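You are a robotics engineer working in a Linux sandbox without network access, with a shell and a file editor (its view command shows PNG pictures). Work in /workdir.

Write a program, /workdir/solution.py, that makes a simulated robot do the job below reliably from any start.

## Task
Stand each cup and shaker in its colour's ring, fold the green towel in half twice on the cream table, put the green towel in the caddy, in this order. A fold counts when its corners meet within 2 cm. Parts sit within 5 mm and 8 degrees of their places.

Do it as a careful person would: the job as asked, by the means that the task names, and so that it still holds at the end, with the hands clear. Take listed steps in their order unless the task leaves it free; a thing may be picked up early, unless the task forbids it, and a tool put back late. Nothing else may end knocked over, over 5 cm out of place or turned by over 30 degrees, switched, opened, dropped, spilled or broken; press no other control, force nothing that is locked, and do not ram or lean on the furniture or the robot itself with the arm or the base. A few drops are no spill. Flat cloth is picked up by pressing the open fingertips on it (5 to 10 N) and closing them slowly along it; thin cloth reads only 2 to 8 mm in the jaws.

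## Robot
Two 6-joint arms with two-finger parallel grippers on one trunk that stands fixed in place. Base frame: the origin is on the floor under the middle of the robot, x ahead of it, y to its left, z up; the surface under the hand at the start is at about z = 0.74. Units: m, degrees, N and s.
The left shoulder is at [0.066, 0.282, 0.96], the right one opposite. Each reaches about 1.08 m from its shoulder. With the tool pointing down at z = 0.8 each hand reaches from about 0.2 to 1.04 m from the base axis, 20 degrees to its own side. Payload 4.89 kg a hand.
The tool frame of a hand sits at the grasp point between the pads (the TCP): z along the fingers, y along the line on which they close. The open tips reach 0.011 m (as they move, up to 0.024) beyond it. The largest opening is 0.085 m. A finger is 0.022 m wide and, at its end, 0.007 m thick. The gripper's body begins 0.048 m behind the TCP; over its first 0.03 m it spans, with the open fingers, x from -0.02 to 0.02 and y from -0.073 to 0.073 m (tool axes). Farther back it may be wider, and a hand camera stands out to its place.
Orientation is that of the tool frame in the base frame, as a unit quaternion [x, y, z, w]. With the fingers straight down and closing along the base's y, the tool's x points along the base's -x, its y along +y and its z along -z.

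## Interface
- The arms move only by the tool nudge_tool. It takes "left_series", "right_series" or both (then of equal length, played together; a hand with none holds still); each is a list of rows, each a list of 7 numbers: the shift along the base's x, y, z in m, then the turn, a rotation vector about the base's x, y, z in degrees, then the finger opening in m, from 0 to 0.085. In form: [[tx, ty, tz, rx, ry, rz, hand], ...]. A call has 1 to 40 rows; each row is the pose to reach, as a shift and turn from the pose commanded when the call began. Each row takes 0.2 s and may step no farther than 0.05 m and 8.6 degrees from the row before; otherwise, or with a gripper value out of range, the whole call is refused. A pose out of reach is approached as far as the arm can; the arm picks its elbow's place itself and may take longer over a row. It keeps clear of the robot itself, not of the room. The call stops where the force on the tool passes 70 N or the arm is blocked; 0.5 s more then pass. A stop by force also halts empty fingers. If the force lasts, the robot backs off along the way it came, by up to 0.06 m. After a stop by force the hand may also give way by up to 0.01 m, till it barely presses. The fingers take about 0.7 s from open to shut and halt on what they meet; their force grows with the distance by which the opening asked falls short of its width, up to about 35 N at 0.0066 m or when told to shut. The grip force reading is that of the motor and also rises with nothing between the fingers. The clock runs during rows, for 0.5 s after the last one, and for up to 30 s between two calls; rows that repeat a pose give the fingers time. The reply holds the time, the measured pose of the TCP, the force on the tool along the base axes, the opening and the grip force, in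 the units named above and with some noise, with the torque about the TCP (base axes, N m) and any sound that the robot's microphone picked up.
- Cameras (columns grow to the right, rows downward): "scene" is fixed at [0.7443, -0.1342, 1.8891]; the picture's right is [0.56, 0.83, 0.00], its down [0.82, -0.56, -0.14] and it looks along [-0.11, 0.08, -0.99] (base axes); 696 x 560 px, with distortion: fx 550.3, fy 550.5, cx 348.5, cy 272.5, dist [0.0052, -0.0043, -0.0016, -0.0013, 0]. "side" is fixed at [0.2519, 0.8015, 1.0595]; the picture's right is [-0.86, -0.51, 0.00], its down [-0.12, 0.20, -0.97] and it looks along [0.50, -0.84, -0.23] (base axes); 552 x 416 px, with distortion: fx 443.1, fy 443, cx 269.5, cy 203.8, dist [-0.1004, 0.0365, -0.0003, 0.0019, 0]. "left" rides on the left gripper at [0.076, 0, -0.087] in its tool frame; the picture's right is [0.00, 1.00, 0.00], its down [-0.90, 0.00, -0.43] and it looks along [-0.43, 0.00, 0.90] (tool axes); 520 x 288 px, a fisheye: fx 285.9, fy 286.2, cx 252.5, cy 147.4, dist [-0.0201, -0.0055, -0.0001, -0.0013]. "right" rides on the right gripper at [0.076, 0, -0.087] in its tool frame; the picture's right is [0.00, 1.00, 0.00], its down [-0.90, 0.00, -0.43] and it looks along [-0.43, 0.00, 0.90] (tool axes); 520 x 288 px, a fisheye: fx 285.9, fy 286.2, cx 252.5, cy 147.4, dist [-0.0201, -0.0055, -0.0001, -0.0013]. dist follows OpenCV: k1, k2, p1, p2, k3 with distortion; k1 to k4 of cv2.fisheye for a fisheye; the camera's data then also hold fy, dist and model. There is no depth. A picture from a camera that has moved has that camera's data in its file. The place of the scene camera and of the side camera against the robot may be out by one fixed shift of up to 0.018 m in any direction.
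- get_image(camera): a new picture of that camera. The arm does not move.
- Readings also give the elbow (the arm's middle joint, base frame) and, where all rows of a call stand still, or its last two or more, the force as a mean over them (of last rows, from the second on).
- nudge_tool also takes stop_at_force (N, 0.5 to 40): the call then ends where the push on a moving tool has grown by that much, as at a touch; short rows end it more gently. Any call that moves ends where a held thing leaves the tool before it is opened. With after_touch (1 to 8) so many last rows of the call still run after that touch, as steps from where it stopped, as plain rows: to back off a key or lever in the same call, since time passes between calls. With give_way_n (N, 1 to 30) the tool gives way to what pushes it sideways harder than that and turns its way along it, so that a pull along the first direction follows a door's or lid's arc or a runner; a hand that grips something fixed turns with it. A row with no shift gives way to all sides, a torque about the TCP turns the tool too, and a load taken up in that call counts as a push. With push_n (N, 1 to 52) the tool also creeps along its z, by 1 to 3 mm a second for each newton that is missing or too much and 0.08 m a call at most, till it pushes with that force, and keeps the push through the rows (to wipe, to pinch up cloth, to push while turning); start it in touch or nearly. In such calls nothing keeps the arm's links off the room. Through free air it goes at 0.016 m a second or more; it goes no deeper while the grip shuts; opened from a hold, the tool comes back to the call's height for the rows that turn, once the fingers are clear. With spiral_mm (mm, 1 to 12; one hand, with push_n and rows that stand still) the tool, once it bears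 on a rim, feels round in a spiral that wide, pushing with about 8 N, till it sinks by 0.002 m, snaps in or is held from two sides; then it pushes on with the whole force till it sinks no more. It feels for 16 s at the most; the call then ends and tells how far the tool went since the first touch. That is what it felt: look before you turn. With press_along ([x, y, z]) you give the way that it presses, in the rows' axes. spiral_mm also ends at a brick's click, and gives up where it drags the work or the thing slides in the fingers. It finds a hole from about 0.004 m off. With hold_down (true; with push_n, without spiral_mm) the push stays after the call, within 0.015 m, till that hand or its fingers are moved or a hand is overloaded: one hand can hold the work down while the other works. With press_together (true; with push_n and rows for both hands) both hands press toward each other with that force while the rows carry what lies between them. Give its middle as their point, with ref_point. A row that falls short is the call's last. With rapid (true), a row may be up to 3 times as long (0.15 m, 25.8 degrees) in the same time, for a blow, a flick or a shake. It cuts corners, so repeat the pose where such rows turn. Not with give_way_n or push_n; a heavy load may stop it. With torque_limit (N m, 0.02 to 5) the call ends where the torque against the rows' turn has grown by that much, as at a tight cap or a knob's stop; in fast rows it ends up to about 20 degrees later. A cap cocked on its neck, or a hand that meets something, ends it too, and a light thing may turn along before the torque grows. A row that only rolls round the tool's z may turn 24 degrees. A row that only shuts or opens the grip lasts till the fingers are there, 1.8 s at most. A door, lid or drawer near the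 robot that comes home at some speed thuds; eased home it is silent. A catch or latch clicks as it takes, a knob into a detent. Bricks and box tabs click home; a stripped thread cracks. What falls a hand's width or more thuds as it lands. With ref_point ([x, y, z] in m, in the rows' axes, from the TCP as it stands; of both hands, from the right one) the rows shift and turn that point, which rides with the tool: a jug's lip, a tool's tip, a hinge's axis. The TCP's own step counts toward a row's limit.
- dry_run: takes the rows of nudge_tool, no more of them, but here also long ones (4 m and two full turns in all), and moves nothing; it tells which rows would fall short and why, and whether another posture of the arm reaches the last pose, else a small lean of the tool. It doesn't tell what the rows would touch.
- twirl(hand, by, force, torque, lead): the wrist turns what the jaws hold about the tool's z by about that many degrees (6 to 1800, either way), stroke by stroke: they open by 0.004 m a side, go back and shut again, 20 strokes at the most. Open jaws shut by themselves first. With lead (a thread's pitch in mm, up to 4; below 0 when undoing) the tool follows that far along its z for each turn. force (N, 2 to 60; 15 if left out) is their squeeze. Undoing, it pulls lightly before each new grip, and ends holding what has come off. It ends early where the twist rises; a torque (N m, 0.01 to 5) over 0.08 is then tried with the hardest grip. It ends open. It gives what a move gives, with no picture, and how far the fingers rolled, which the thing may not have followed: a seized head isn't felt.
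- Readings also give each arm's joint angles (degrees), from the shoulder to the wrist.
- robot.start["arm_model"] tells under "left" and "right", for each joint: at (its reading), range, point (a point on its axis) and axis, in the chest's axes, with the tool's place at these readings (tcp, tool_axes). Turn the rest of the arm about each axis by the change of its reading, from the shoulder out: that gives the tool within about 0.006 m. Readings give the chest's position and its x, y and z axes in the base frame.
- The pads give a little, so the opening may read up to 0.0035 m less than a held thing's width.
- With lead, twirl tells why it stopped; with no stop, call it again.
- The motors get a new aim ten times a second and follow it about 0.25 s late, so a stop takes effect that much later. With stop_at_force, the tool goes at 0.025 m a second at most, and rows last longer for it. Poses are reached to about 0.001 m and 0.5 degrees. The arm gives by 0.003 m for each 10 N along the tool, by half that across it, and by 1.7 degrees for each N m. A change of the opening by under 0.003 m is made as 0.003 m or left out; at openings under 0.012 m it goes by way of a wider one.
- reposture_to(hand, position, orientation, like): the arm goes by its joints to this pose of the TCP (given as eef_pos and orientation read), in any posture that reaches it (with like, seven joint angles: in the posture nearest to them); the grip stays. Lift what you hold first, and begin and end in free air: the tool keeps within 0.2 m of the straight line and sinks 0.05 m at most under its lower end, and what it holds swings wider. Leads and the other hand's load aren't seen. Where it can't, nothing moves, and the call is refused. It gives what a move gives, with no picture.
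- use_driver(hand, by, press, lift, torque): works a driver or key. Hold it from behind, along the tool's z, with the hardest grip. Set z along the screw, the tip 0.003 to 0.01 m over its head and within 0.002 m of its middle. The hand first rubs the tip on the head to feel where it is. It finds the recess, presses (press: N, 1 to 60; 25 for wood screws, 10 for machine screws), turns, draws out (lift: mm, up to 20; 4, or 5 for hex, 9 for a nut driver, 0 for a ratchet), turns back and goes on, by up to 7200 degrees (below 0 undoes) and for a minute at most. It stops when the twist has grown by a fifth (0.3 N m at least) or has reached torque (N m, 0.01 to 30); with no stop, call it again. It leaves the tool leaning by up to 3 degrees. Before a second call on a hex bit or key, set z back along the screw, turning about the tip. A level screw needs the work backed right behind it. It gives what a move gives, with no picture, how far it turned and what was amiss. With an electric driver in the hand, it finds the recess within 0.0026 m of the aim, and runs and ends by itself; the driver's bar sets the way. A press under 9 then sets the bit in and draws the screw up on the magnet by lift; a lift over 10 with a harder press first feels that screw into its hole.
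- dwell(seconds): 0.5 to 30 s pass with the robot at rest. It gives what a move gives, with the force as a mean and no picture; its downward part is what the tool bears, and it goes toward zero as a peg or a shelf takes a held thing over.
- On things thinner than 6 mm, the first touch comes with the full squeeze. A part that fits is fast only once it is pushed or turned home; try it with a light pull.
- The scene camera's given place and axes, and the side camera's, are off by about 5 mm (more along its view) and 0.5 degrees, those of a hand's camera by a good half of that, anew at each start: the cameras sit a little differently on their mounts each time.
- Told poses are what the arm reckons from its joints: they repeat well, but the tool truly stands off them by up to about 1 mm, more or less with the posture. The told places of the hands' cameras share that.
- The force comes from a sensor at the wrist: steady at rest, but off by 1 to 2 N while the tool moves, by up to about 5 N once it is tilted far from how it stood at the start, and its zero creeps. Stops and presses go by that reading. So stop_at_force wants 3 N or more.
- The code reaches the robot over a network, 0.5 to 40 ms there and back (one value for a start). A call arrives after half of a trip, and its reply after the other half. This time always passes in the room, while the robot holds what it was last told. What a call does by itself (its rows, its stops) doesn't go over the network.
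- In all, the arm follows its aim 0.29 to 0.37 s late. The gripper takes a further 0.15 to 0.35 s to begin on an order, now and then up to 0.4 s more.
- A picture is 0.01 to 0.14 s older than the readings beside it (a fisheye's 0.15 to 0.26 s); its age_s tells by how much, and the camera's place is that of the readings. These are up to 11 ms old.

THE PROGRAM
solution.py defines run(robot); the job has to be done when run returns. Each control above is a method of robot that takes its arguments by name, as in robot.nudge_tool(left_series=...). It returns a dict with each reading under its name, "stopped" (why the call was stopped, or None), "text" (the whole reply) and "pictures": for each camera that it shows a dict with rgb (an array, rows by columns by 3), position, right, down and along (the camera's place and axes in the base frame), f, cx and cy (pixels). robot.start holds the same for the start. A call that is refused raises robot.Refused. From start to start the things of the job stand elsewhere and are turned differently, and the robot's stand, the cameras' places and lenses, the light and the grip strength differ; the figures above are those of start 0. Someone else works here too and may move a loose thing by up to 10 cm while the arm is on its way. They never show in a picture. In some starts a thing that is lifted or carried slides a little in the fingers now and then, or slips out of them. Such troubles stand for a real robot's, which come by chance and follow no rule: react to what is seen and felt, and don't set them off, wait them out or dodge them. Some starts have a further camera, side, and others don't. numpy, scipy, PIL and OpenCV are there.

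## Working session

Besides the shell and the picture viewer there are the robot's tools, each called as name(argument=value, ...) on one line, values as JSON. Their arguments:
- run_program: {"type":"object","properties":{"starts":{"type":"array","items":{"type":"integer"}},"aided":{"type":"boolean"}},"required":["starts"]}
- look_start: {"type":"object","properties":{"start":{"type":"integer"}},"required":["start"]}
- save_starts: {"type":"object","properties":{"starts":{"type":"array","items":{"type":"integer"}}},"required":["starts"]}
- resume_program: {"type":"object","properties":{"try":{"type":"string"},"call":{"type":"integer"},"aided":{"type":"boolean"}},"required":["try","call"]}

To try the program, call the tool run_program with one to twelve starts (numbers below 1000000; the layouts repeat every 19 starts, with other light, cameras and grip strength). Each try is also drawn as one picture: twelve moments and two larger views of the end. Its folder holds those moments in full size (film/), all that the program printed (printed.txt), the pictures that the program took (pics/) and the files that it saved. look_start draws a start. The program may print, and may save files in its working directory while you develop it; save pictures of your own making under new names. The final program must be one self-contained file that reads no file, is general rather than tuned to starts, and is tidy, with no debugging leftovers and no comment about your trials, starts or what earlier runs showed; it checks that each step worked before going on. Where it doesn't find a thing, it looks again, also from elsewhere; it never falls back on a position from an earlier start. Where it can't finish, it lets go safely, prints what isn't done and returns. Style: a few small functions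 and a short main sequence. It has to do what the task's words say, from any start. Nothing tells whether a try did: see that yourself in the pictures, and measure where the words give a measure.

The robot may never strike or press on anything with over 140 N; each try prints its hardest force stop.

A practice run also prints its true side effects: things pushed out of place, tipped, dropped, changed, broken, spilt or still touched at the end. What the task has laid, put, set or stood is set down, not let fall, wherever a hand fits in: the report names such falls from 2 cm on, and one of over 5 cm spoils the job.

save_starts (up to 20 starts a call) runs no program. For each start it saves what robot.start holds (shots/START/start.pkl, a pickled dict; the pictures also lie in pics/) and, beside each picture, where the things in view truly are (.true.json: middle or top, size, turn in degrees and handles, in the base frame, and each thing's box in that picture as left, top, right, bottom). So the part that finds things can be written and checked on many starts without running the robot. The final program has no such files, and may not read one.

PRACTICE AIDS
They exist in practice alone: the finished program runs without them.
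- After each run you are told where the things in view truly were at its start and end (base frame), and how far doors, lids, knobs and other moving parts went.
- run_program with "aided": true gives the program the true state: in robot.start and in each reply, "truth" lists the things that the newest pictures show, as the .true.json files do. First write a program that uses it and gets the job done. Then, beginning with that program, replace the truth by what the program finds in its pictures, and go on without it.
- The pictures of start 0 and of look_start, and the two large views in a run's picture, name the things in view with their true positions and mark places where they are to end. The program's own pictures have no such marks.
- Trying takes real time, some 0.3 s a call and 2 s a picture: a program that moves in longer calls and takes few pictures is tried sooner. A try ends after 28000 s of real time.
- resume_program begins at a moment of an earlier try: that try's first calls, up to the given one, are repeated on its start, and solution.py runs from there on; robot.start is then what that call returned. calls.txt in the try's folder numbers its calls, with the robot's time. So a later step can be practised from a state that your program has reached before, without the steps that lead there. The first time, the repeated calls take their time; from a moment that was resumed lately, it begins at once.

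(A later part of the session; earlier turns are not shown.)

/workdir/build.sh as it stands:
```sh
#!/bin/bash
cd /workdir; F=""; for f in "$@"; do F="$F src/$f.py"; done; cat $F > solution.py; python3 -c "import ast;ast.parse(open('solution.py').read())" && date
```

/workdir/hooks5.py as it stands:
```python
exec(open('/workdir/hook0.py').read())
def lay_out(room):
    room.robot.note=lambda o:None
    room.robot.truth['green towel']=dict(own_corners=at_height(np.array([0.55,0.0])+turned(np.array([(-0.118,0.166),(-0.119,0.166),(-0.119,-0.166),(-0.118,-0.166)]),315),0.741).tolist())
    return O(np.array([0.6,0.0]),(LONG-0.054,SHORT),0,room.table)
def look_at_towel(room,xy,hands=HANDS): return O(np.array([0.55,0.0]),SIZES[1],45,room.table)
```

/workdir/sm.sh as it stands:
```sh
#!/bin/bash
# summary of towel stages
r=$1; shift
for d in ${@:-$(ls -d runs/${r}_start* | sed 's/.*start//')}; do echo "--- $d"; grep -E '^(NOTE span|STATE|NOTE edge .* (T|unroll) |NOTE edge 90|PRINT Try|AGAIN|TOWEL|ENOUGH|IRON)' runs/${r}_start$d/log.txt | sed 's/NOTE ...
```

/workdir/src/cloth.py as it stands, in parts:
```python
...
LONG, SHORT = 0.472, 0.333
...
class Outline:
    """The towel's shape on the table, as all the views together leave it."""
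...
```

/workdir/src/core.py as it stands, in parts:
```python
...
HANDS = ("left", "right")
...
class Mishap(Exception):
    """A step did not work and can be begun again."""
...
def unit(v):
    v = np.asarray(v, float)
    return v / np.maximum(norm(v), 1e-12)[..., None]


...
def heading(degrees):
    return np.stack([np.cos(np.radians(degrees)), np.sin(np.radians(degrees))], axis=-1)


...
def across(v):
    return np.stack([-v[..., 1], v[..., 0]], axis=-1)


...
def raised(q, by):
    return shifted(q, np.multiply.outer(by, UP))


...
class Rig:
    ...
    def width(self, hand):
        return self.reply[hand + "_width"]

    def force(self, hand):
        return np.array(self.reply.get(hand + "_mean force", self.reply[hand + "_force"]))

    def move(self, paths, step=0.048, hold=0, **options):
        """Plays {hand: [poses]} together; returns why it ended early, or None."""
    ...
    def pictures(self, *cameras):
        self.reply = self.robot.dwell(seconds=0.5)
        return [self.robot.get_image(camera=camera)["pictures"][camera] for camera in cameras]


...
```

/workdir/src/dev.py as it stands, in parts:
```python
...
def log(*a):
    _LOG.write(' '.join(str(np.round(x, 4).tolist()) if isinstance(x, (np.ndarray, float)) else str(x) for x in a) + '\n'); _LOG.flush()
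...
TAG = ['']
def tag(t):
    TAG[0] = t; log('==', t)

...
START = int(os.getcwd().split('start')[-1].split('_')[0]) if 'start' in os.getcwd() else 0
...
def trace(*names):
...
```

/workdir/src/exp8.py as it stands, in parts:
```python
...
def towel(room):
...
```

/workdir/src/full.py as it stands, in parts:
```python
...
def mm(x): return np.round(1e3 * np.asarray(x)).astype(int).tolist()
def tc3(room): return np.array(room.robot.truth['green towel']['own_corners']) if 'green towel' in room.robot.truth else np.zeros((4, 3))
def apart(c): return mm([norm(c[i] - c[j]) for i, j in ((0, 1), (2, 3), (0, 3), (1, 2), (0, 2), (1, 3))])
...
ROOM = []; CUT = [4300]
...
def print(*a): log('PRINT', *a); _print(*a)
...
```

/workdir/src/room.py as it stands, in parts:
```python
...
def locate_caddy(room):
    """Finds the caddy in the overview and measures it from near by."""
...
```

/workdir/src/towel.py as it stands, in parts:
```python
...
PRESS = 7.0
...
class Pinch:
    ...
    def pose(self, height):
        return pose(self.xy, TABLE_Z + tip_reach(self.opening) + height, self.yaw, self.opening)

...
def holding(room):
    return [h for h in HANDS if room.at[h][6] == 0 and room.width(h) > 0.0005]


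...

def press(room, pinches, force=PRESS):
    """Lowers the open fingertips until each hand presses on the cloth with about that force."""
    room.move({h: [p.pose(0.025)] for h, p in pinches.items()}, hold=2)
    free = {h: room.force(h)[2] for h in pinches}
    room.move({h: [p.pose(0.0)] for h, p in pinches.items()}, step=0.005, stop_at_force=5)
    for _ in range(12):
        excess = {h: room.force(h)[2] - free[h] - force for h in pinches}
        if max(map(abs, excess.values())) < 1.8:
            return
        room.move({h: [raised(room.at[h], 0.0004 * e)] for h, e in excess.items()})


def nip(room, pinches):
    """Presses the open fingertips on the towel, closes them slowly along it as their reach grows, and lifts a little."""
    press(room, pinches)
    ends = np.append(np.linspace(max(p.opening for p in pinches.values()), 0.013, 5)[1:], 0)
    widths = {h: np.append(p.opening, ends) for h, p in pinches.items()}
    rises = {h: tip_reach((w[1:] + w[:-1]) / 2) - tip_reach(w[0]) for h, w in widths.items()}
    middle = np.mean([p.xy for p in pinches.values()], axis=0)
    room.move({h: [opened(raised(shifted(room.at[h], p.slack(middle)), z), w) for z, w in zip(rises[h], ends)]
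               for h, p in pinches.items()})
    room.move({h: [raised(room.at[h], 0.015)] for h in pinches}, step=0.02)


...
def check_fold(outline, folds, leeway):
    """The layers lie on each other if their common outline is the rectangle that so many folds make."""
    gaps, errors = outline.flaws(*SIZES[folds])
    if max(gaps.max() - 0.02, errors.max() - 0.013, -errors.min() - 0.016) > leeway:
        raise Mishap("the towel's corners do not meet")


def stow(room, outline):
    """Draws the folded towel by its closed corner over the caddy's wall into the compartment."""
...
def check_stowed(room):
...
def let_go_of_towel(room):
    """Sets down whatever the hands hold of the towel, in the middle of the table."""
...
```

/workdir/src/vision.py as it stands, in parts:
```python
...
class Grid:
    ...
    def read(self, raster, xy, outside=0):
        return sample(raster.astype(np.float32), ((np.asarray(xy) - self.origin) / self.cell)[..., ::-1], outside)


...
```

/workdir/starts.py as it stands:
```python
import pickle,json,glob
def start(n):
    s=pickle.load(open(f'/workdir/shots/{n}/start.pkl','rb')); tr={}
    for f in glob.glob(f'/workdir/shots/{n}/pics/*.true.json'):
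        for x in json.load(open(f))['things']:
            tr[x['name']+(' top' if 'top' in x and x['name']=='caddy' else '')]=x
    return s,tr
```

```bash
cd /workdir && cp src/towel.py src/towel_v7.py && python3 - <<'E'
import re
p='src/towel.py'; s=open(p).read()
s=s.replace('''def press(room, pinches, force=PRESS):
    """Lowers the open fingertips until each hand presses on the cloth with about that force."""
    room.move({h: [p.pose(0.025)] for h, p in pinches.items()}, hold=2)''','''def press(room, pinches, height, force=PRESS):
    """Lowers the open fingertips from that height until each hand presses on the cloth with about that force."""
    room.move({h: [p.pose(height)] for h, p in pinches.items()}, hold=2)''')
s=s.replace('''def nip(room, pinches):''','''def nip(room, pinches, height=0.025):''').replace('''    press(room, pinches)
''','''    press(room, pinches, height)
''')
open(p,'w').write(s)
E
cat > src/exp17.py <<'E'

CUT[0] = 2500
_length = Outline.edge_length
def edge_length(s, way):
    r = _length(s, way); log('NOTE edge', way, TAG[0].split('/')[-1], mm(r), 'far', mm(_length(s, 0)), 'area %.2f' % (s.area / LONG / SHORT), 'true', apart(tc3(ROOM[0])), 'z', mm(tc3(ROOM[0])[:, 2] - 0.741)); return r
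Outline.edge_length = edge_length
trace('unroll')
LAYERS = []; FOLDS = [None]; COUNT = [0]
_turn2 = turn_abreast
def turn_abreast(room, goal):
    _turn2(room, goal)
    if TAG[0].endswith('/fold') and FOLDS[0] == 0:
        c = tc3(room); LAYERS[:] = sorted(([0, 3], [1, 2]), key=lambda e: -c[e, :2].mean(0) @ heading(315))
_fold = fold
def fold(room, outline, folds):
    FOLDS[0] = folds
    try: return _fold(room, outline, folds)
    finally: FOLDS[0] = None
_pinch = pinch
def pinch(room, P):
    if FOLDS[0] != 1: return _pinch(room, P)
    v = START + COUNT[0]; COUNT[0] += 1
    w, hands = (0.03, 0.044)[v % 2], (('left',), HANDS)[v // 2 % 2]
    c0 = tc3(room)[:, :2]; n = heading(315); low, top = [sorted(e, key=lambda i: c0[i] @ across(n)) for e in LAYERS]
    u = unit(c0[top[1]] - c0[top[0]]); n = -across(u)
    def drawn():
        room.pictures('scene', 'left'); c = tc3(room)[:, :2]; return np.ravel([mm((c[e] - c0[e]) @ u * (1, -1)) for e in (top, low)]).tolist()
    def widths(): return [round(1e3 * room.width(h), 1) for h in HANDS]
    _pinch(room, P); w1, d1 = widths(), drawn()
    room.move({h: [raised(room.at[h], -0.007)] for h in hands})
    nip(room, {h: replace(room.pinches[h], opening=w) for h in hands}, 0.009)
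    w2, d2 = widths(), drawn()
    p = P['left'].xy
    log('RATCHET', mm(w), '+'.join(hands), 'inset', mm([(p - c0[e].mean(0)) @ n for e in (top, low)]), 'off', mm([(p - c0[e].mean(0)) @ u for e in (top, low)]), 'first', w1, d1, 'second', w2, d2)
    if holding(room) != list(HANDS): raise Mishap('lost in ratchet')
def put_towel_away(room):
    tag('T')
    for attempt in range(6):
        try:
            outline = lay_out(room)
            for folds in (0, 1):
                outline = fold(room, outline, folds)
                check_fold(outline, folds + 1, 0.003)
            log('TOWEL folded', apart(tc3(room)))
            if COUNT[0] >= 2:
                locate_caddy(room); stow(room, outline); check_stowed(room); log('TOWEL DONE', apart(tc3(room))); return
        except Mishap as e: print('Trying again:', e); let_go_of_towel(room)
E
sed -i 's/STATE|/STATE|RATCHET|/' sm.sh
./build.sh core vision pieces caddy move plan room handle cloth towel main dev full only exp17 && timeout 300 python3 t_fake.py 3 "$(cat hooks5.py)" 2>&1 | tail -20; cat t_fake.py | head -80
```

```text
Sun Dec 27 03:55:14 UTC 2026
Trying again: the towel's corners do not meet
Trying again: the towel's corners do not meet
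Trying again: the towel's corners do not meet
Trying again: the towel's corners do not meet
Trying again: the towel's corners do not meet
Trying again: the towel's corners do not meet
Not done: the red cup is not in its ring; the yellow cup is not in its ring; the blue cup is not in its ring; the orange cup is not in its ring; the purple shaker is not in its ring; the green shaker is not in its ring; the black shaker is not in its ring; the white shaker is not in its ring; the towel is not folded and in the caddy
# kinematic stand-in for the robot: catches exceptions and impossible poses before a real try
import sys,os,numpy as np
from scipy.spatial.transform import Rotation as Rot
from starts import start
class Fake:
    class Refused(Exception): pass
    def __init__(s,n):
        s.start,tr=start(n); s.start['truth']=list(tr.values()); s.r={k:v for k,v in s.start.items() if k!='pictures'}; s.r['stopped']=None; s.r['text']=''; s.poses=[]
    def nudge_tool(s,**k):
        r=dict(s.r)
        for h in ('left','right'):
            rows=k.get(h+'_series')
            if rows:
                rows=np.array(rows); assert len(rows)<=40 and np.isfinite(rows).all(); R=Rot.from_rotvec(np.vstack([[0,0,0],rows[:,3:6]]),degrees=True)
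                assert np.degrees((R[1:]*R[:-1].inv()).magnitude()).max()<=8.6, 'turn'
                assert np.linalg.norm(np.diff(np.vstack([[0,0,0],rows[:,:3]]),axis=0),axis=1).max()<=(0.15 if k.get('rapid') else 0.05)
                r[h+'_eef_pos']=np.array(r[h+'_eef_pos'])+rows[-1,:3]; r[h+'_orientation']=(R[-1]*Rot.from_quat(r[h+'_orientation'])).as_quat(); r[h+'_width']=max(rows[-1,6],0.002); n=len(rows)
                s.poses.append((h,r[h+'_eef_pos'],r[h+'_orientation']))
        r['t']+=0.5+0.2*n; s.r=r; return r
    def dwell(s,seconds): return s.r
    def get_image(s,camera): return dict(pictures={camera:s.start['pictures'][camera]},truth=s.start['truth'])
if __name__=='__main__':
    n=int(sys.argv[1]); f=Fake(n); os.makedirs(f'/tmp/fake_start{n}',exist_ok=True); os.chdir(f'/tmp/fake_start{n}'); os.system('rm -f log.txt shots.pkl')
    g={'__name__':'sol'}; exec(compile(open('/workdir/solution.py').read(),'/workdir/solution.py','exec'),g)
    if len(sys.argv)>2: exec(sys.argv[2],g)
    g['run'](f)
```

```bash
cd /workdir && grep -E 'RATCHET|Trace|!!' /tmp/fake_start3/log.txt | head; cat > /tmp/h.py <<'E'
exec(open('/workdir/hooks5.py').read())
def check_fold(*a): pass
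E
timeout 300 python3 t_fake.py 3 "$(cat /tmp/h.py)" 2>&1 | tail -5; grep -E 'RATCHET|Trace|!!' /tmp/fake_start3/log.txt | head; grep -n -B14 RATCHET /tmp/fake_start3/log.txt | head -40 | cut -c1-200
```

```text
RATCHET 44 left+right inset [14, 13] off [0, 0] first [2.0, 2.0] [0, 0, 0, 0] second [2.0, 2.0] [0, 0, 0, 0]
RATCHET 30 left inset [14, 13] off [0, 0] first [2.0, 2.0] [0, 0, 0, 0] second [2.0, 2.0] [0, 0, 0, 0]
RATCHET 44 left inset [14, 13] off [0, 0] first [2.0, 2.0] [0, 0, 0, 0] second [2.0, 2.0] [0, 0, 0, 0]
RATCHET 30 left+right inset [14, 13] off [0, 0] first [2.0, 2.0] [0, 0, 0, 0] second [2.0, 2.0] [0, 0, 0, 0]
RATCHET 44 left+right inset [14, 13] off [0, 0] first [2.0, 2.0] [0, 0, 0, 0] second [2.0, 2.0] [0, 0, 0, 0]
RATCHET 30 left inset [14, 13] off [0, 0] first [2.0, 2.0] [0, 0, 0, 0] second [2.0, 2.0] [0, 0, 0, 0]
Trying again: the towel does not lie folded in the caddy
Trying again: the towel does not lie folded in the caddy
Trying again: the towel does not lie folded in the caddy
Trying again: the towel does not lie folded in the caddy
Not done: the red cup is not in its ring; the yellow cup is not in its ring; the blue cup is not in its ring; the orange cup is not in its ring; the purple shaker is not in its ring; the green shaker is not in its ring; the black shaker is not in its ring; the white shaker is not in its ring; the towel is not folded and in the caddy
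RATCHET 44 left+right inset [14, 13] off [0, 0] first [2.0, 2.0] [0, 0, 0, 0] second [2.0, 2.0] [0, 0, 0, 0]
RATCHET 30 left inset [14, 13] off [0, 0] first [2.0, 2.0] [0, 0, 0, 0] second [2.0, 2.0] [0, 0, 0, 0]
!! check_stowed Mishap the towel does not lie folded in the caddy
RATCHET 44 left inset [14, 13] off [0, 0] first [2.0, 2.0] [0, 0, 0, 0] second [2.0, 2.0] [0, 0, 0, 0]
!! check_stowed Mishap the towel does not lie folded in the caddy
RATCHET 30 left+right inset [14, 13] off [0, 0] first [2.0, 2.0] [0, 0, 0, 0] second [2.0, 2.0] [0, 0, 0, 0]
!! check_stowed Mishap the towel does not lie folded in the caddy
RATCHET 44 left+right inset [14, 13] off [0, 0] first [2.0, 2.0] [0, 0, 0, 0] second [2.0, 2.0] [0, 0, 0, 0]
!! check_stowed Mishap the towel does not lie folded in the caddy
RATCHET 30 left inset [14, 13] off [0, 0] first [2.0, 2.0] [0, 0, 0, 0] second [2.0, 2.0] [0, 0, 0, 0]
66-#58 nudge t=56.4 real=1   | l [0.47548528 0.07451473 0.75088176] F[0.0, 0.0, 0.0] w0.0440 | r [ 0.62451474 -0.07451473  0.75088176] F[0.0, 0.0, 0.0] w0.0440
67-#59 nudge t=57.1 real=1   | l [0.47548528 0.07451473 0.74808176] F[0.0, 0.0, 0.0] w0.0440 | r [ 0.62451474 -0.07451473  0.74808176] F[0.0, 0.0, 0.0] w0.0440
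68-#60 nudge t=57.8 real=1   | l [0.47548528 0.07451473 0.74528176] F[0.0, 0.0, 0.0] w0.0440 | r [ 0.62451474 -0.07451473  0.74528176] F[0.0, 0.0, 0.0] w0.0440
69-#61 nudge t=58.5 real=1   | l [0.47548528 0.07451473 0.74248176] F[0.0, 0.0, 0.0] w0.0440 | r [ 0.62451474 -0.07451473  0.74248176] F[0.0, 0.0, 0.0] w0.0440
70-#62 nudge t=59.2 real=1   | l [0.47548528 0.07451473 0.73968176] F[0.0, 0.0, 0.0] w0.0440 | r [ 0.62451474 -0.07451473  0.73968176] F[0.0, 0.0, 0.0] w0.0440
71-#63 nudge t=59.9 real=1   | l [0.47548528 0.07451473 0.73688176] F[0.0, 0.0, 0.0] w0.0440 | r [ 0.62451474 -0.07451473  0.73688176] F[0.0, 0.0, 0.0] w0.0440
72-#64 nudge t=60.6 real=1   | l [0.47548528 0.07451473 0.73408176] F[0.0, 0.0, 0.0] w0.0440 | r [ 0.62451474 -0.07451473  0.73408176] F[0.0, 0.0, 0.0] w0.0440
73-#65 nudge t=61.3 real=1   | l [0.47548528 0.07451473 0.73128176] F[0.0, 0.0, 0.0] w0.0440 | r [ 0.62451474 -0.07451473  0.73128176] F[0.0, 0.0, 0.0] w0.0440
74-#66 nudge t=62.0 real=1   | l [0.47548528 0.07451473 0.72848176] F[0.0, 0.0, 0.0] w0.0440 | r [ 0.62451474 -0.07451473  0.72848176] F[0.0, 0.0, 0.0] w0.0440
75-#67 nudge t=63.5 real=1   | l [0.47548528 0.07451473 0.73085596] F[0.0, 0.0, 0.0] w0.0020 | r [ 0.62451474 -0.07451473  0.73085596] F[0.0, 0.0, 0.0] w0.0020
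76-#68 nudge t=64.2 real=1   | l [0.47548528 0.07451473 0.74585596] F[0.0, 0.0, 0.0] w0.0020 | r [ 0.62451474 -0.07451473  0.74585596] F[0.0, 0.0, 0.0] w0.0020
77-#69 dwell t=64.2 real=1 {'seconds': 0.5}  | l [0.47548528 0.07451473 0.74585596] F[0.0, 0.0, 0.0] w0.0020 | r [ 0.62451474 -0.07451473  0.74585596] F[0.0, 0.0, 0.0] w0.0020
78-#70 pic scene T/fold [[0.741, -0.062, 0.746], [0.825, -0.203, 0.746], [0.761, -0.186, 0.793], [0.697, -0.008, 0.741]] 0.22
79-#71 pic left T/fold [[0.741, -0.062, 0.746], [0.825, -0.203, 0.746], [0.761, -0.186, 0.793], [0.697, -0.008, 0.741]] 0.22
80:RATCHET 44 left+right inset [14, 13] off [0, 0] first [2.0, 2.0] [0, 0, 0, 0] second [2.0, 2.0] [0, 0, 0, 0]
--
157-#139 nudge t=123.1 real=1   | l [0.47548528 0.07451473 0.75250979] F[0.0, 0.0, 0.0] w0.0300
158-#140 nudge t=123.8 real=1   | l [0.47548528 0.07451473 0.74970979] F[0.0, 0.0, 0.0] w0.0300
159-#141 nudge t=124.5 real=1   | l [0.47548528 0.07451473 0.74690979] F[0.0, 0.0, 0.0] w0.0300
160-#142 nudge t=125.2 real=1   | l [0.47548528 0.07451473 0.74410979] F[0.0, 0.0, 0.0] w0.0300
161-#143 nudge t=125.9 real=1   | l [0.47548528 0.07451473 0.74130979] F[0.0, 0.0, 0.0] w0.0300
162-#144 nudge t=126.6 real=1   | l [0.47548528 0.07451473 0.73850979] F[0.0, 0.0, 0.0] w0.0300
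163-#145 nudge t=127.3 real=1   | l [0.47548528 0.07451473 0.73570979] F[0.0, 0.0, 0.0] w0.0300
164-#146 nudge t=128.0 real=1   | l [0.47548528 0.07451473 0.73290979] F[0.0, 0.0, 0.0] w0.0300
165-#147 nudge t=128.7 real=1   | l [0.47548528 0.07451473 0.73010979] F[0.0, 0.0, 0.0] w0.0300
166-#148 nudge t=130.2 real=1   | l [0.47548528 0.07451473 0.73085596] F[0.0, 0.0, 0.0] w0.0020
167-#149 nudge t=130.9 real=1   | l [0.47548528 0.07451473 0.74585596] F[0.0, 0.0, 0.0] w0.0020
168-#150 dwell t=130.9 real=1 {'seconds': 0.5}  | l [0.47548528 0.07451473 0.74585596] F[0.0, 0.0, 0.0] w0.0020 | r [ 0.62451474 -0.07451473  0.74585596] F[0.0, 0.0, 0.0] w0.0020
169-#151 pic scene T/fold [[0.741, -0.062, 0.746], [0.825, -0.203, 0.746], [0.761, -0.186, 0.793], [0.697, -0.008, 0.741]] 0.22
170-#152 pic left T/fold [[0.741, -0.062, 0.746], [0.825, -0.203, 0.746], [0.761, -0.186, 0.793], [0.697, -0.008, 0.741]] 0.22
171:RATCHET 30 left inset [14, 13] off [0, 0] first [2.0, 2.0] [0, 0, 0, 0] second [2.0, 2.0] [0, 0, 0, 0]
--
279-#244 nudge t=231.2 real=2   | l [0.47548528 0.07451473 0.75088176] F[0.0, 0.0, 0.0] w0.0440
280-#245 nudge t=231.9 real=2   | l [0.47548528 0.07451473 0.74808176] F[0.0, 0.0, 0.0] w0.0440
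281-#246 nudge t=232.6 real=2   | l [0.47548528 0.07451473 0.74528176] F[0.0, 0.0, 0.0] w0.0440
282-#247 nudge t=233.3 real=2   | l [0.47548528 0.07451473 0.74248176] F[0.0, 0.0, 0.0] w0.0440
283-#248 nudge t=234.0 real=2   | l [0.47548528 0.07451473 0.73968176] F[0.0, 0.0, 0.0] w0.0440
284-#249 nudge t=234.7 real=2   | l [0.47548528 0.07451473 0.73688176] F[0.0, 0.0, 0.0] w0.0440
285-#250 nudge t=235.4 real=2   | l [0.47548528 0.07451473 0.73408176] F[0.0, 0.0, 0.0] w0.0440
286-#251 nudge t=236.1 real=2   | l [0.47548528 0.07451473 0.73128176] F[0.0, 0.0, 0.0] w0.0440
```

run_program(starts=[140,141,142,143,144,145,146,147,148,149,150,151], aided=true)

```text
start 140: the program ran to its end; ended at 635 s after 357 calls; force stops 0; side effects: none; picture: runs/031_start140/film.png
truly, at the start (base frame, m): red picnic cup middle [0.701, 0.466, 0.783], turned 30.0 degrees; yellow picnic cup middle [0.526, 0.441, 0.783], turned -90.0 degrees; blue picnic cup middle [0.831, 0.431, 0.781], turned 49.0 degrees; orange picnic cup middle [0.612, 0.495, 0.78], turned -111.0 degrees; salt shaker middle [0.686, 0.332, 0.784], turned -58.0 degrees; pepper shaker middle [0.775, 0.266, 0.756], turned 180.0 degrees; herb shaker middle [0.544, 0.374, 0.784], turned -179.0 degrees; spice shaker middle [0.694, 0.39, 0.784], turned -166.0 degrees; green towel middle [0.692, 0.011, 0.76], its own corners [[0.713, 0.078, 0.746], [0.797, -0.039, 0.744], [0.724, -0.025, 0.786], [0.614, 0.132, 0.741]], 26% lying open; cream table top [0.589, 0.011, 0.74], turned 90.0 degrees; caddy top [0.592, -0.379, 0.746], turned -90.0 degrees; cup board middle [0.654, 0.401, 0.744], turned -90.0 degrees; green outlet valve middle [0.639, 0.715, 0.757], turned -90.0 degrees;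 chrome valve cover middle [0.709, 0.715, 0.759], turned -90.0 degrees; caddy middle [0.654, -0.379, 0.758], turned -90.0 degrees
truly, at the end (base frame, m): red picnic cup middle [0.701, 0.466, 0.783], turned 30.0 degrees; yellow picnic cup middle [0.526, 0.441, 0.783], turned -90.0 degrees; blue picnic cup middle [0.831, 0.431, 0.781], turned 49.0 degrees; orange picnic cup middle [0.612, 0.495, 0.78], turned -111.0 degrees; salt shaker middle [0.686, 0.332, 0.784], turned -58.0 degrees; pepper shaker middle [0.775, 0.266, 0.756], turned 180.0 degrees; herb shaker middle [0.544, 0.374, 0.784], turned -179.0 degrees; spice shaker middle [0.694, 0.39, 0.784], turned -166.0 degrees; green towel middle [0.463, 0.042, 0.744], its own corners [[0.405, 0.167, 0.743], [0.397, 0.164, 0.743], [0.359, 0.141, 0.741], [0.395, 0.151, 0.765]], 28% lying open; cream table top [0.589, 0.011, 0.74], turned 90.0 degrees; caddy top [0.592, -0.379, 0.746], turned -90.0 degrees; cup board middle [0.654, 0.401, 0.744], turned -90.0 degrees; caddy middle [0.654, -0.379, 0.758], turned -90.0 degrees

start 141: the program ran to its end; ended at 549 s after 284 calls; force stops 0; side effects: none; picture: runs/031_start141/film.png
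truly, at the start (base frame, m): red picnic cup middle [0.793, 0.394, 0.783], turned -7.0 degrees; yellow picnic cup middle [0.574, 0.413, 0.783], turned -13.0 degrees; blue picnic cup middle [0.868, 0.376, 0.783], turned -178.0 degrees; orange picnic cup middle [0.665, 0.443, 0.781], turned 66.0 degrees; salt shaker middle [0.627, 0.296, 0.784], turned 58.0 degrees; pepper shaker middle [0.831, 0.306, 0.784], turned -90.0 degrees; herb shaker middle [0.576, 0.306, 0.784], turned -90.0 degrees; spice shaker middle [0.759, 0.219, 0.756], turned -1.0 degrees; green towel middle [0.685, -0.034, 0.762], its own corners [[0.723, 0.029, 0.747], [0.756, -0.122, 0.742], [0.687, -0.1, 0.801], [0.649, 0.121, 0.741]], 24% lying open; cream table top [0.639, -0.039, 0.74], turned 90.0 degrees; caddy top [0.642, -0.429, 0.746], turned -90.0 degrees; cup board middle [0.704, 0.351, 0.744], turned -90.0 degrees
truly, at the end (base frame, m): red picnic cup middle [0.793, 0.394, 0.783], turned -7.0 degrees; yellow picnic cup middle [0.574, 0.413, 0.783], turned -13.0 degrees; blue picnic cup middle [0.868, 0.376, 0.783], turned -178.0 degrees; orange picnic cup middle [0.665, 0.443, 0.781], turned 66.0 degrees; salt shaker middle [0.627, 0.296, 0.784], turned 58.0 degrees; pepper shaker middle [0.831, 0.306, 0.784], turned -90.0 degrees; herb shaker middle [0.576, 0.306, 0.784], turned -90.0 degrees; spice shaker middle [0.759, 0.219, 0.756], turned -1.0 degrees; green towel middle [0.628, -0.031, 0.742], its own corners [[0.761, 0.144, 0.743], [0.389, 0.123, 0.747], [0.411, -0.207, 0.741], [0.772, -0.156, 0.742]], 87% lying open; cream table top [0.639, -0.039, 0.74], turned 90.0 degrees; caddy top [0.642, -0.429, 0.746], turned -90.0 degrees; cup board middle [0.704, 0.351, 0.744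], turned -90.0 degrees; caddy middle [0.704, -0.429, 0.758], turned -90.0 degrees

start 142: the program ran to its end; ended at 566 s after 295 calls; force stops 0; side effects: picnic towel is still touched; picture: runs/031_start142/film.png
truly, at the start (base frame, m): red picnic cup middle [0.695, 0.433, 0.783], turned -87.0 degrees; yellow picnic cup middle [0.525, 0.425, 0.783], turned -87.0 degrees; blue picnic cup middle [0.829, 0.475, 0.781], turned 171.0 degrees; orange picnic cup middle [0.603, 0.463, 0.783], turned -147.0 degrees; salt shaker middle [0.583, 0.34, 0.784], turned 91.0 degrees; pepper shaker middle [0.805, 0.372, 0.784], turned -115.0 degrees; herb shaker middle [0.529, 0.34, 0.784], turned -87.0 degrees; spice shaker middle [0.666, 0.344, 0.784], turned 165.0 degrees; green towel middle [0.657, 0.007, 0.762], its own corners [[0.661, 0.093, 0.741], [0.773, -0.023, 0.744], [0.706, -0.024, 0.791], [0.544, 0.117, 0.741]], 25% lying open; cream table top [0.589, 0.011, 0.74], turned 90.0 degrees; caddy top [0.592, -0.379, 0.746], turned -90.0 degrees; cup board middle [0.655, 0.391, 0.744], turned -87.0 degrees; green outlet valve middle [0.639, 0.715, 0.757], turned -90.0 degrees; chrome valve cover middle [0.709, 0.715, 0.759], turned -90.0 degrees; caddy middle [0.654, -0.379, 0.758], turned -90.0 degrees
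truly, at the end (base frame, m): red picnic cup middle [0.695, 0.433, 0.783], turned -87.0 degrees; yellow picnic cup middle [0.525, 0.425, 0.783], turned -87.0 degrees; blue picnic cup middle [0.829, 0.475, 0.781], turned 171.0 degrees; orange picnic cup middle [0.603, 0.463, 0.783], turned -147.0 degrees; salt shaker middle [0.583, 0.34, 0.784], turned 91.0 degrees; pepper shaker middle [0.805, 0.372, 0.784], turned -115.0 degrees; herb shaker middle [0.529, 0.34, 0.784], turned -87.0 degrees; spice shaker middle [0.666, 0.344, 0.784], turned 165.0 degrees; green towel middle [0.42, -0.362, 0.814], its own corners [[0.398, -0.457, 0.742], [0.404, -0.418, 0.774], [0.378, -0.238, 0.745], [0.41, -0.225, 0.741]], 18% lying open; cream table top [0.589, 0.011, 0.74], turned 90.0 degrees; caddy top [0.592, -0.379, 0.746], turned -90.0 degrees; caddy middle [0.654, -0.379, 0.758], turned -90.0 degrees; cup board middle [0.655, 0.391, 0.744], turned -87.0 degrees
Trying again: the towel slipped

start 143: the program ran to its end; ended at 595 s after 309 calls; force stops 0; side effects: none; picture: runs/031_start143/film.png
truly, at the start (base frame, m): red picnic cup middle [0.695, 0.442, 0.783], turned -90.0 degrees; yellow picnic cup middle [0.525, 0.441, 0.783], turned -90.0 degrees; blue picnic cup middle [0.789, 0.471, 0.783], turned -133.0 degrees; orange picnic cup middle [0.61, 0.441, 0.783], turned -90.0 degrees; salt shaker middle [0.882, 0.325, 0.756], turned -93.0 degrees; pepper shaker middle [0.717, 0.382, 0.784], turned -81.0 degrees; herb shaker middle [0.526, 0.356, 0.784], turned -90.0 degrees; spice shaker middle [0.649, 0.272, 0.756], turned -1.0 degrees; green towel middle [0.649, 0.016, 0.761], its own corners [[0.634, 0.098, 0.741],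 [0.758, -0.014, 0.744], [0.685, -0.003, 0.789], [0.543, 0.124, 0.741]], 24% lying open; cream table top [0.589, 0.011, 0.74], turned 90.0 degrees; caddy top [0.592, -0.379, 0.746], turned -90.0 degrees; cup board middle [0.654, 0.401, 0.744], turned -90.0 degrees; caddy middle [0.654, -0.379, 0.758], turned -90.0 degrees; green outlet valve middle [0.639, 0.715, 0.757], turned -90.0 degrees
truly, at the end (base frame, m): red picnic cup middle [0.695, 0.442, 0.783], turned -90.0 degrees; yellow picnic cup middle [0.525, 0.441, 0.783], turned -90.0 degrees; blue picnic cup middle [0.789, 0.471, 0.783], turned -133.0 degrees; orange picnic cup middle [0.61, 0.441, 0.783], turned -90.0 degrees; salt shaker middle [0.882, 0.325, 0.756], turned -93.0 degrees; pepper shaker middle [0.717, 0.382, 0.784], turned -81.0 degrees; herb shaker middle [0.526, 0.356, 0.784], turned -90.0 degrees; spice shaker middle [0.651, 0.272, 0.756], turned -1.0 degrees; green towel middle [0.622, 0.032, 0.741], its own corners [[0.399, -0.144, 0.746], [0.77, -0.127, 0.749], [0.762, 0.207, 0.747], [0.388, 0.185, 0.741]], 89% lying open; cream table top [0.589, 0.011, 0.74], turned 90.0 degrees; caddy top [0.592, -0.379, 0.746], turned -90.0 degrees; cup board middle [0.654, 0.401, 0.744], turned -90.0 degrees; caddy middle [0.654, -0.379, 0.758], turned -90.0 degrees
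Trying again: the towel's corners do not meet

start 144: the program ran to its end; ended at 577 s after 318 calls; force stops 0; side effects: none; picture: runs/031_start144/film.png
truly, at the start (base frame, m): red picnic cup middle [0.82, 0.471, 0.783], turned -138.0 degrees; yellow picnic cup middle [0.628, 0.439, 0.783], turned -89.0 degrees; blue picnic cup middle [0.917, 0.481, 0.783], turned -18.0 degrees; orange picnic cup middle [0.713, 0.441, 0.783], turned -89.0 degrees; salt shaker middle [0.692, 0.264, 0.756], turned 179.0 degrees; pepper shaker middle [0.865, 0.381, 0.784], turned 66.0 degrees; herb shaker middle [0.708, 0.379, 0.784], turned -110.0 degrees; spice shaker middle [0.766, 0.369, 0.784], turned -79.0 degrees; green towel middle [0.738, 0.013, 0.762], its own corners [[0.73, 0.093, 0.75], [0.852, 0.001, 0.743], [0.794, -0.029, 0.793], [0.619, 0.103, 0.741]], 24% lying open; cream table top [0.689, 0.011, 0.74], turned 90.0 degrees; caddy top [0.692, -0.379, 0.746], turned -90.0 degrees; caddy middle [0.754, -0.379, 0.758], turned -90.0 degrees; cup board middle [0.757, 0.401, 0.744], turned -89.0 degrees
truly, at the end (base frame, m): red picnic cup middle [0.82, 0.471, 0.783], turned -138.0 degrees; yellow picnic cup middle [0.628, 0.439, 0.783], turned -89.0 degrees; blue picnic cup middle [0.917, 0.481, 0.783], turned -18.0 degrees; orange picnic cup middle [0.713, 0.441, 0.783], turned -89.0 degrees; salt shaker middle [0.692, 0.264, 0.756], turned 179.0 degrees; pepper shaker middle [0.865, 0.381, 0.784], turned 66.0 degrees; herb shaker middle [0.708, 0.379, 0.784], turned -110.0 degrees; spice shaker middle [0.766, 0.369, 0.784], turned -79.0 degrees; green towel middle [0.616, 0.037, 0.741], its own corners [[0.389, 0.203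, 0.741], [0.76, 0.203, 0.743], [0.76, -0.131, 0.744], [0.387, -0.128, 0.75]], 90% lying open; cream table top [0.689, 0.011, 0.74], turned 90.0 degrees; caddy top [0.692, -0.379, 0.746], turned -90.0 degrees; cup board middle [0.757, 0.401, 0.744], turned -89.0 degrees; caddy middle [0.754, -0.379, 0.758], turned -90.0 degrees
Trying again: the towel's corners do not meet

start 145: the program ran to its end; ended at 570 s after 277 calls; force stops 0; side effects: picnic towel is still touched; picture: runs/031_start145/film.png
truly, at the start (base frame, m): red picnic cup middle [0.8, 0.398, 0.78], turned -50.0 degrees; yellow picnic cup middle [0.628, 0.36, 0.783], turned 76.0 degrees; blue picnic cup middle [0.881, 0.341, 0.783], turned -90.0 degrees; orange picnic cup middle [0.711, 0.341, 0.783], turned -90.0 degrees; salt shaker middle [0.68, 0.251, 0.784], turned -15.0 degrees; pepper shaker middle [0.975, 0.248, 0.756], turned -94.0 degrees; herb shaker middle [0.746, 0.168, 0.756], turned 1.0 degrees; spice shaker middle [0.809, 0.238, 0.784], turned -72.0 degrees; green towel middle [0.794, -0.071, 0.762], its own corners [[0.839, -0.006, 0.751], [0.891, -0.137, 0.744], [0.8, -0.131, 0.821], [0.712, 0.065, 0.741]], 27% lying open; cream table top [0.689, -0.089, 0.74], turned 90.0 degrees; caddy top [0.692, -0.479, 0.746], turned -90.0 degrees; cup board middle [0.754, 0.301, 0.744], turned -90.0 degrees
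truly, at the end (base frame, m): red picnic cup middle [0.8, 0.398, 0.78], turned -50.0 degrees; yellow picnic cup middle [0.628, 0.36, 0.783], turned 76.0 degrees; blue picnic cup middle [0.881, 0.341, 0.783], turned -90.0 degrees; orange picnic cup middle [0.711, 0.341, 0.783], turned -90.0 degrees; salt shaker middle [0.68, 0.251, 0.784], turned -15.0 degrees; pepper shaker middle [0.975, 0.248, 0.756], turned -94.0 degrees; herb shaker middle [0.753, 0.168, 0.756], turned 1.0 degrees; spice shaker middle [0.809, 0.238, 0.784], turned -72.0 degrees; green towel middle [0.455, -0.335, 0.809], its own corners [[0.468, -0.163, 0.743], [0.419, -0.495, 0.781], [0.458, -0.524, 0.953], [0.414, -0.261, 0.742]], 22% lying open; cream table top [0.689, -0.089, 0.74], turned 90.0 degrees; caddy top [0.692, -0.479, 0.746], turned -90.0 degrees; caddy middle [0.754, -0.479, 0.758], turned -90.0 degrees
Trying again: the towel does not come to lie flat
Trying again: the towel slipped

start 146: the program ran to its end; ended at 592 s after 297 calls; force stops 0; side effects: none; picture: runs/031_start146/film.png
truly, at the start (base frame, m): red picnic cup middle [0.863, 0.195, 0.783], turned -108.0 degrees; yellow picnic cup middle [0.716, 0.298, 0.781], turned 87.0 degrees; blue picnic cup middle [0.96, 0.195, 0.783], turned -67.0 degrees; orange picnic cup middle [0.782, 0.221, 0.783], turned -108.0 degrees; salt shaker middle [0.726, 0.168, 0.784], turned -7.0 degrees; pepper shaker middle [0.625, 0.093, 0.756], turned -18.0 degrees; herb shaker middle [0.784, 0.129, 0.784], turned -180.0 degrees; spice shaker middle [0.689, 0.127, 0.784], turned 79.0 degrees; green towel middle [0.798, -0.204, 0.763], its own corners [[0.803, -0.128, 0.741], [0.911, -0.25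, 0.743], [0.806, -0.22, 0.797], [0.715, -0.073, 0.741]], 26% lying open; cream table top [0.739, -0.189, 0.74], turned 90.0 degrees; caddy top [0.742, -0.579, 0.746], turned -90.0 degrees; cup board middle [0.81, 0.17, 0.744], turned -108.0 degrees; caddy middle [0.804, -0.579, 0.758], turned -90.0 degrees
truly, at the end (base frame, m): red picnic cup middle [0.863, 0.195, 0.783], turned -108.0 degrees; yellow picnic cup middle [0.716, 0.298, 0.781], turned 87.0 degrees; blue picnic cup middle [0.96, 0.195, 0.783], turned -67.0 degrees; orange picnic cup middle [0.782, 0.221, 0.783], turned -108.0 degrees; salt shaker middle [0.726, 0.168, 0.784], turned -7.0 degrees; pepper shaker middle [0.66, 0.082, 0.756], turned 162.0 degrees; herb shaker middle [0.784, 0.129, 0.784], turned -180.0 degrees; spice shaker middle [0.689, 0.127, 0.784], turned 79.0 degrees; green towel middle [0.649, -0.155, 0.742], its own corners [[0.424, 0.013, 0.741], [0.784, 0.007, 0.743], [0.792, -0.327, 0.744], [0.433, -0.305, 0.756]], 87% lying open; cream table top [0.739, -0.189, 0.74], turned 90.0 degrees; caddy top [0.742, -0.579, 0.746], turned -90.0 degrees; cup board middle [0.81, 0.17, 0.744], turned -108.0 degrees; caddy middle [0.804, -0.579, 0.758], turned -90.0 degrees

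start 147: the program ran to its end; ended at 573 s after 291 calls; force stops 0; side effects: picnic towel is still touched; picture: runs/031_start147/film.png
truly, at the start (base frame, m): red picnic cup middle [0.851, 0.435, 0.78], turned -95.0 degrees; yellow picnic cup middle [0.632, 0.379, 0.783], turned -90.0 degrees; blue picnic cup middle [0.923, 0.336, 0.783], turned 165.0 degrees; orange picnic cup middle [0.717, 0.379, 0.783], turned -90.0 degrees; salt shaker middle [0.843, 0.334, 0.784], turned -51.0 degrees; pepper shaker middle [0.853, 0.265, 0.784], turned 49.0 degrees; herb shaker middle [0.647, 0.281, 0.784], turned -128.0 degrees; spice shaker middle [0.778, 0.303, 0.784], turned 177.0 degrees; green towel middle [0.713, -0.018, 0.763], its own corners [[0.761, 0.041, 0.748], [0.789, -0.111, 0.743], [0.644, -0.105, 0.741], [0.691, 0.13, 0.741]], 27% lying open; cream table top [0.689, -0.039, 0.74], turned 90.0 degrees; caddy top [0.692, -0.429, 0.746], turned -90.0 degrees; cup board middle [0.76, 0.339, 0.744], turned -90.0 degrees; caddy middle [0.754, -0.429, 0.758], turned -90.0 degrees
truly, at the end (base frame, m): red picnic cup middle [0.851, 0.435, 0.78], turned -95.0 degrees; yellow picnic cup middle [0.632, 0.379, 0.783], turned -90.0 degrees; blue picnic cup middle [0.923, 0.336, 0.783], turned 165.0 degrees; orange picnic cup middle [0.717, 0.379, 0.783], turned -90.0 degrees; salt shaker middle [0.843, 0.334, 0.784], turned -51.0 degrees; pepper shaker middle [0.853, 0.265, 0.784], turned 49.0 degrees; herb shaker middle [0.647, 0.281, 0.784], turned -128.0 degrees; spice shaker middle [0.778, 0.303, 0.784], turned 177.0 degrees; green towel middle [0.466, -0.029, 0.753], its own corners [[0.43, 0.243, 0.799], [0.601, -0.121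, 0.741], [0.439, -0.306, 0.764], [0.563, 0.0, 0.741]], 39% lying open; cream table top [0.689, -0.039, 0.74], turned 90.0 degrees; caddy top [0.692, -0.429, 0.746], turned -90.0 degrees; cup board middle [0.76, 0.339, 0.744], turned -90.0 degrees; caddy middle [0.754, -0.429, 0.758], turned -90.0 degrees

start 148: the program ran to its end; ended at 605 s after 297 calls; force stops 0; side effects: picnic towel is still touched; picture: runs/031_start148/film.png
truly, at the start (base frame, m): red picnic cup middle [0.696, 0.241, 0.783], turned -90.0 degrees; yellow picnic cup middle [0.526, 0.241, 0.783], turned -90.0 degrees; blue picnic cup middle [0.786, 0.279, 0.783], turned -106.0 degrees; orange picnic cup middle [0.611, 0.241, 0.783], turned -90.0 degrees; salt shaker middle [0.584, 0.143, 0.784], turned -25.0 degrees; pepper shaker middle [0.877, 0.181, 0.756], turned -89.0 degrees; herb shaker middle [0.681, 0.18, 0.784], turned -6.0 degrees; spice shaker middle [0.7, 0.061, 0.756], turned 0.0 degrees; green towel middle [0.642, -0.162, 0.763], its own corners [[0.692, -0.101, 0.741], [0.713, -0.262, 0.744], [0.642, -0.201, 0.808], [0.671, -0.01, 0.741]], 26% lying open; cream table top [0.589, -0.189, 0.74], turned 90.0 degrees; caddy top [0.592, -0.579, 0.746], turned -90.0 degrees; cup board middle [0.654, 0.201, 0.744], turned -90.0 degrees; caddy middle [0.654, -0.579, 0.758], turned -90.0 degrees
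truly, at the end (base frame, m): red picnic cup middle [0.696, 0.241, 0.783], turned -90.0 degrees; yellow picnic cup middle [0.526, 0.241, 0.783], turned -90.0 degrees; blue picnic cup middle [0.786, 0.279, 0.783], turned -106.0 degrees; orange picnic cup middle [0.611, 0.241, 0.783], turned -90.0 degrees; salt shaker middle [0.584, 0.143, 0.784], turned -25.0 degrees; pepper shaker middle [0.877, 0.181, 0.756], turned -89.0 degrees; herb shaker middle [0.681, 0.18, 0.784], turned -6.0 degrees; spice shaker middle [0.7, 0.061, 0.756], turned 0.0 degrees; green towel middle [0.425, -0.015, 0.761], its own corners [[0.386, 0.049, 0.741], [0.391, 0.08, 0.774], [0.454, -0.167, 0.771], [0.47, -0.23, 0.75]], 24% lying open; cream table top [0.589, -0.189, 0.74], turned 90.0 degrees; caddy top [0.592, -0.579, 0.746], turned -90.0 degrees; cup board middle [0.654, 0.201, 0.744], turned -90.0 degrees

start 149: the program ran to its end; ended at 621 s after 333 calls; force stops 0; side effects: none; picture: runs/031_start149/film.png
truly, at the start (base frame, m): red picnic cup middle [0.808, 0.441, 0.783], turned -93.0 degrees; yellow picnic cup middle [0.643, 0.475, 0.783], turned 62.0 degrees; blue picnic cup middle [0.886, 0.468, 0.783], turned 85.0 degrees; orange picnic cup middle [0.723, 0.445, 0.783], turned -93.0 degrees; salt shaker middle [0.604, 0.344, 0.784], turned 178.0 degrees; pepper shaker middle [0.901, 0.324, 0.784], turned -94.0 degrees; herb shaker middle [0.668, 0.385, 0.784], turned -135.0 degrees; spice shaker middle [0.749, 0.356, 0.784], turned 178.0 degrees; green towel middle [0.728, 0.09, 0.761], its own corners [[0.751, 0.156, 0.741], [0.797, -0.001, 0.744], [0.744, 0.038, 0.791], [0.709, 0.222, 0.741]], 23% lying open; cream table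 top [0.689, 0.011, 0.74], turned 90.0 degrees; caddy top [0.692, -0.379, 0.746], turned -90.0 degrees; cup board middle [0.764, 0.403, 0.744], turned -93.0 degrees; caddy middle [0.754, -0.379, 0.758], turned -90.0 degrees
truly, at the end (base frame, m): red picnic cup middle [0.808, 0.441, 0.783], turned -93.0 degrees; yellow picnic cup middle [0.643, 0.475, 0.783], turned 62.0 degrees; blue picnic cup middle [0.886, 0.468, 0.783], turned 85.0 degrees; orange picnic cup middle [0.723, 0.445, 0.783], turned -93.0 degrees; salt shaker middle [0.604, 0.344, 0.784], turned 178.0 degrees; pepper shaker middle [0.901, 0.324, 0.784], turned -94.0 degrees; herb shaker middle [0.668, 0.385, 0.784], turned -135.0 degrees; spice shaker middle [0.749, 0.356, 0.784], turned 178.0 degrees; green towel middle [0.468, 0.045, 0.745], its own corners [[0.394, 0.166, 0.745], [0.4, 0.155, 0.748], [0.405, 0.165, 0.744], [0.415, 0.144, 0.746]], 26% lying open; cream table top [0.689, 0.011, 0.74], turned 90.0 degrees; caddy top [0.692, -0.379, 0.746], turned -90.0 degrees
Trying again: the towel does not come to lie flat

start 150: the program ran to its end; ended at 616 s after 342 calls; force stops 0; side effects: none; picture: runs/031_start150/film.png
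truly, at the start (base frame, m): red picnic cup middle [0.804, 0.231, 0.783], turned 40.0 degrees; yellow picnic cup middle [0.53, 0.365, 0.783], turned 92.0 degrees; blue picnic cup middle [0.832, 0.336, 0.781], turned -83.0 degrees; orange picnic cup middle [0.611, 0.341, 0.783], turned -90.0 degrees; salt shaker middle [0.644, 0.259, 0.784], turned 55.0 degrees; pepper shaker middle [0.726, 0.167, 0.756], turned -1.0 degrees; herb shaker middle [0.562, 0.246, 0.784], turned -162.0 degrees; spice shaker middle [0.439, 0.242, 0.756], turned 90.0 degrees; green towel middle [0.657, -0.046, 0.763], its own corners [[0.651, 0.027, 0.741], [0.771, -0.084, 0.744], [0.692, -0.078, 0.8], [0.536, 0.056, 0.741]], 26% lying open; cream table top [0.589, -0.089, 0.74], turned 90.0 degrees; caddy top [0.592, -0.479, 0.746], turned -90.0 degrees; cup board middle [0.654, 0.301, 0.744], turned -90.0 degrees; caddy middle [0.654, -0.479, 0.758], turned -90.0 degrees
truly, at the end (base frame, m): red picnic cup middle [0.804, 0.231, 0.783], turned 40.0 degrees; yellow picnic cup middle [0.53, 0.365, 0.783], turned 92.0 degrees; blue picnic cup middle [0.832, 0.336, 0.781], turned -83.0 degrees; orange picnic cup middle [0.611, 0.341, 0.783], turned -90.0 degrees; salt shaker middle [0.644, 0.259, 0.784], turned 55.0 degrees; pepper shaker middle [0.726, 0.167, 0.756], turned -1.0 degrees; herb shaker middle [0.562, 0.246, 0.784], turned -162.0 degrees; spice shaker middle [0.44, 0.23, 0.756], turned -91.0 degrees; green towel middle [0.478, -0.064, 0.744], its own corners [[0.408, 0.053, 0.742], [0.398, 0.044, 0.743], [0.393, 0.047, 0.745], [0.411, 0.048, 0.756]], 26% lying open; cream table top [0.589, -0.089, 0.74], turned 90.0 degrees; caddy top [0.592, -0.479, 0.746], turned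 -90.0 degrees; cup board middle [0.654, 0.301, 0.744], turned -90.0 degrees; caddy middle [0.654, -0.479, 0.758], turned -90.0 degrees

start 151: the program ran to its end; ended at 651 s after 329 calls; force stops 0; side effects: none; picture: runs/031_start151/film.png
truly, at the start (base frame, m): red picnic cup middle [0.792, 0.348, 0.783], turned -86.0 degrees; yellow picnic cup middle [0.622, 0.336, 0.783], turned -86.0 degrees; blue picnic cup middle [0.877, 0.354, 0.783], turned -86.0 degrees; orange picnic cup middle [0.714, 0.371, 0.783], turned 17.0 degrees; salt shaker middle [0.884, 0.18, 0.756], turned 6.0 degrees; pepper shaker middle [0.852, 0.285, 0.784], turned -85.0 degrees; herb shaker middle [0.603, 0.238, 0.784], turned -141.0 degrees; spice shaker middle [0.775, 0.257, 0.784], turned 176.0 degrees; green towel middle [0.729, -0.004, 0.762], its own corners [[0.798, 0.041, 0.766], [0.796, -0.101, 0.743], [0.74, -0.065, 0.791], [0.712, 0.144, 0.741]], 23% lying open; cream table top [0.639, -0.089, 0.74], turned 90.0 degrees; caddy top [0.642, -0.479, 0.746], turned -90.0 degrees; caddy middle [0.704, -0.479, 0.758], turned -90.0 degrees; cup board middle [0.753, 0.305, 0.744], turned -86.0 degrees; green outlet valve middle [0.689, 0.615, 0.757], turned -90.0 degrees
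truly, at the end (base frame, m): red picnic cup middle [0.792, 0.348, 0.783], turned -86.0 degrees; yellow picnic cup middle [0.622, 0.336, 0.783], turned -86.0 degrees; blue picnic cup middle [0.877, 0.354, 0.783], turned -86.0 degrees; orange picnic cup middle [0.714, 0.371, 0.783], turned 17.0 degrees; salt shaker middle [0.884, 0.18, 0.756], turned 6.0 degrees; pepper shaker middle [0.852, 0.285, 0.784], turned -85.0 degrees; herb shaker middle [0.603, 0.238, 0.784], turned -141.0 degrees; spice shaker middle [0.775, 0.257, 0.784], turned 176.0 degrees; green towel middle [0.632, -0.067, 0.742], its own corners [[0.757, -0.229, 0.75], [0.427, -0.223, 0.741], [0.401, 0.095, 0.742], [0.759, 0.097, 0.743]], 86% lying open; cream table top [0.639, -0.089, 0.74], turned 90.0 degrees; caddy top [0.642, -0.479, 0.746], turned -90.0 degrees; cup board middle [0.753, 0.305, 0.744], turned -86.0 degrees; caddy middle [0.704, -0.479, 0.758], turned -90.0 degrees
Trying again: the towel's corners do not meet
```

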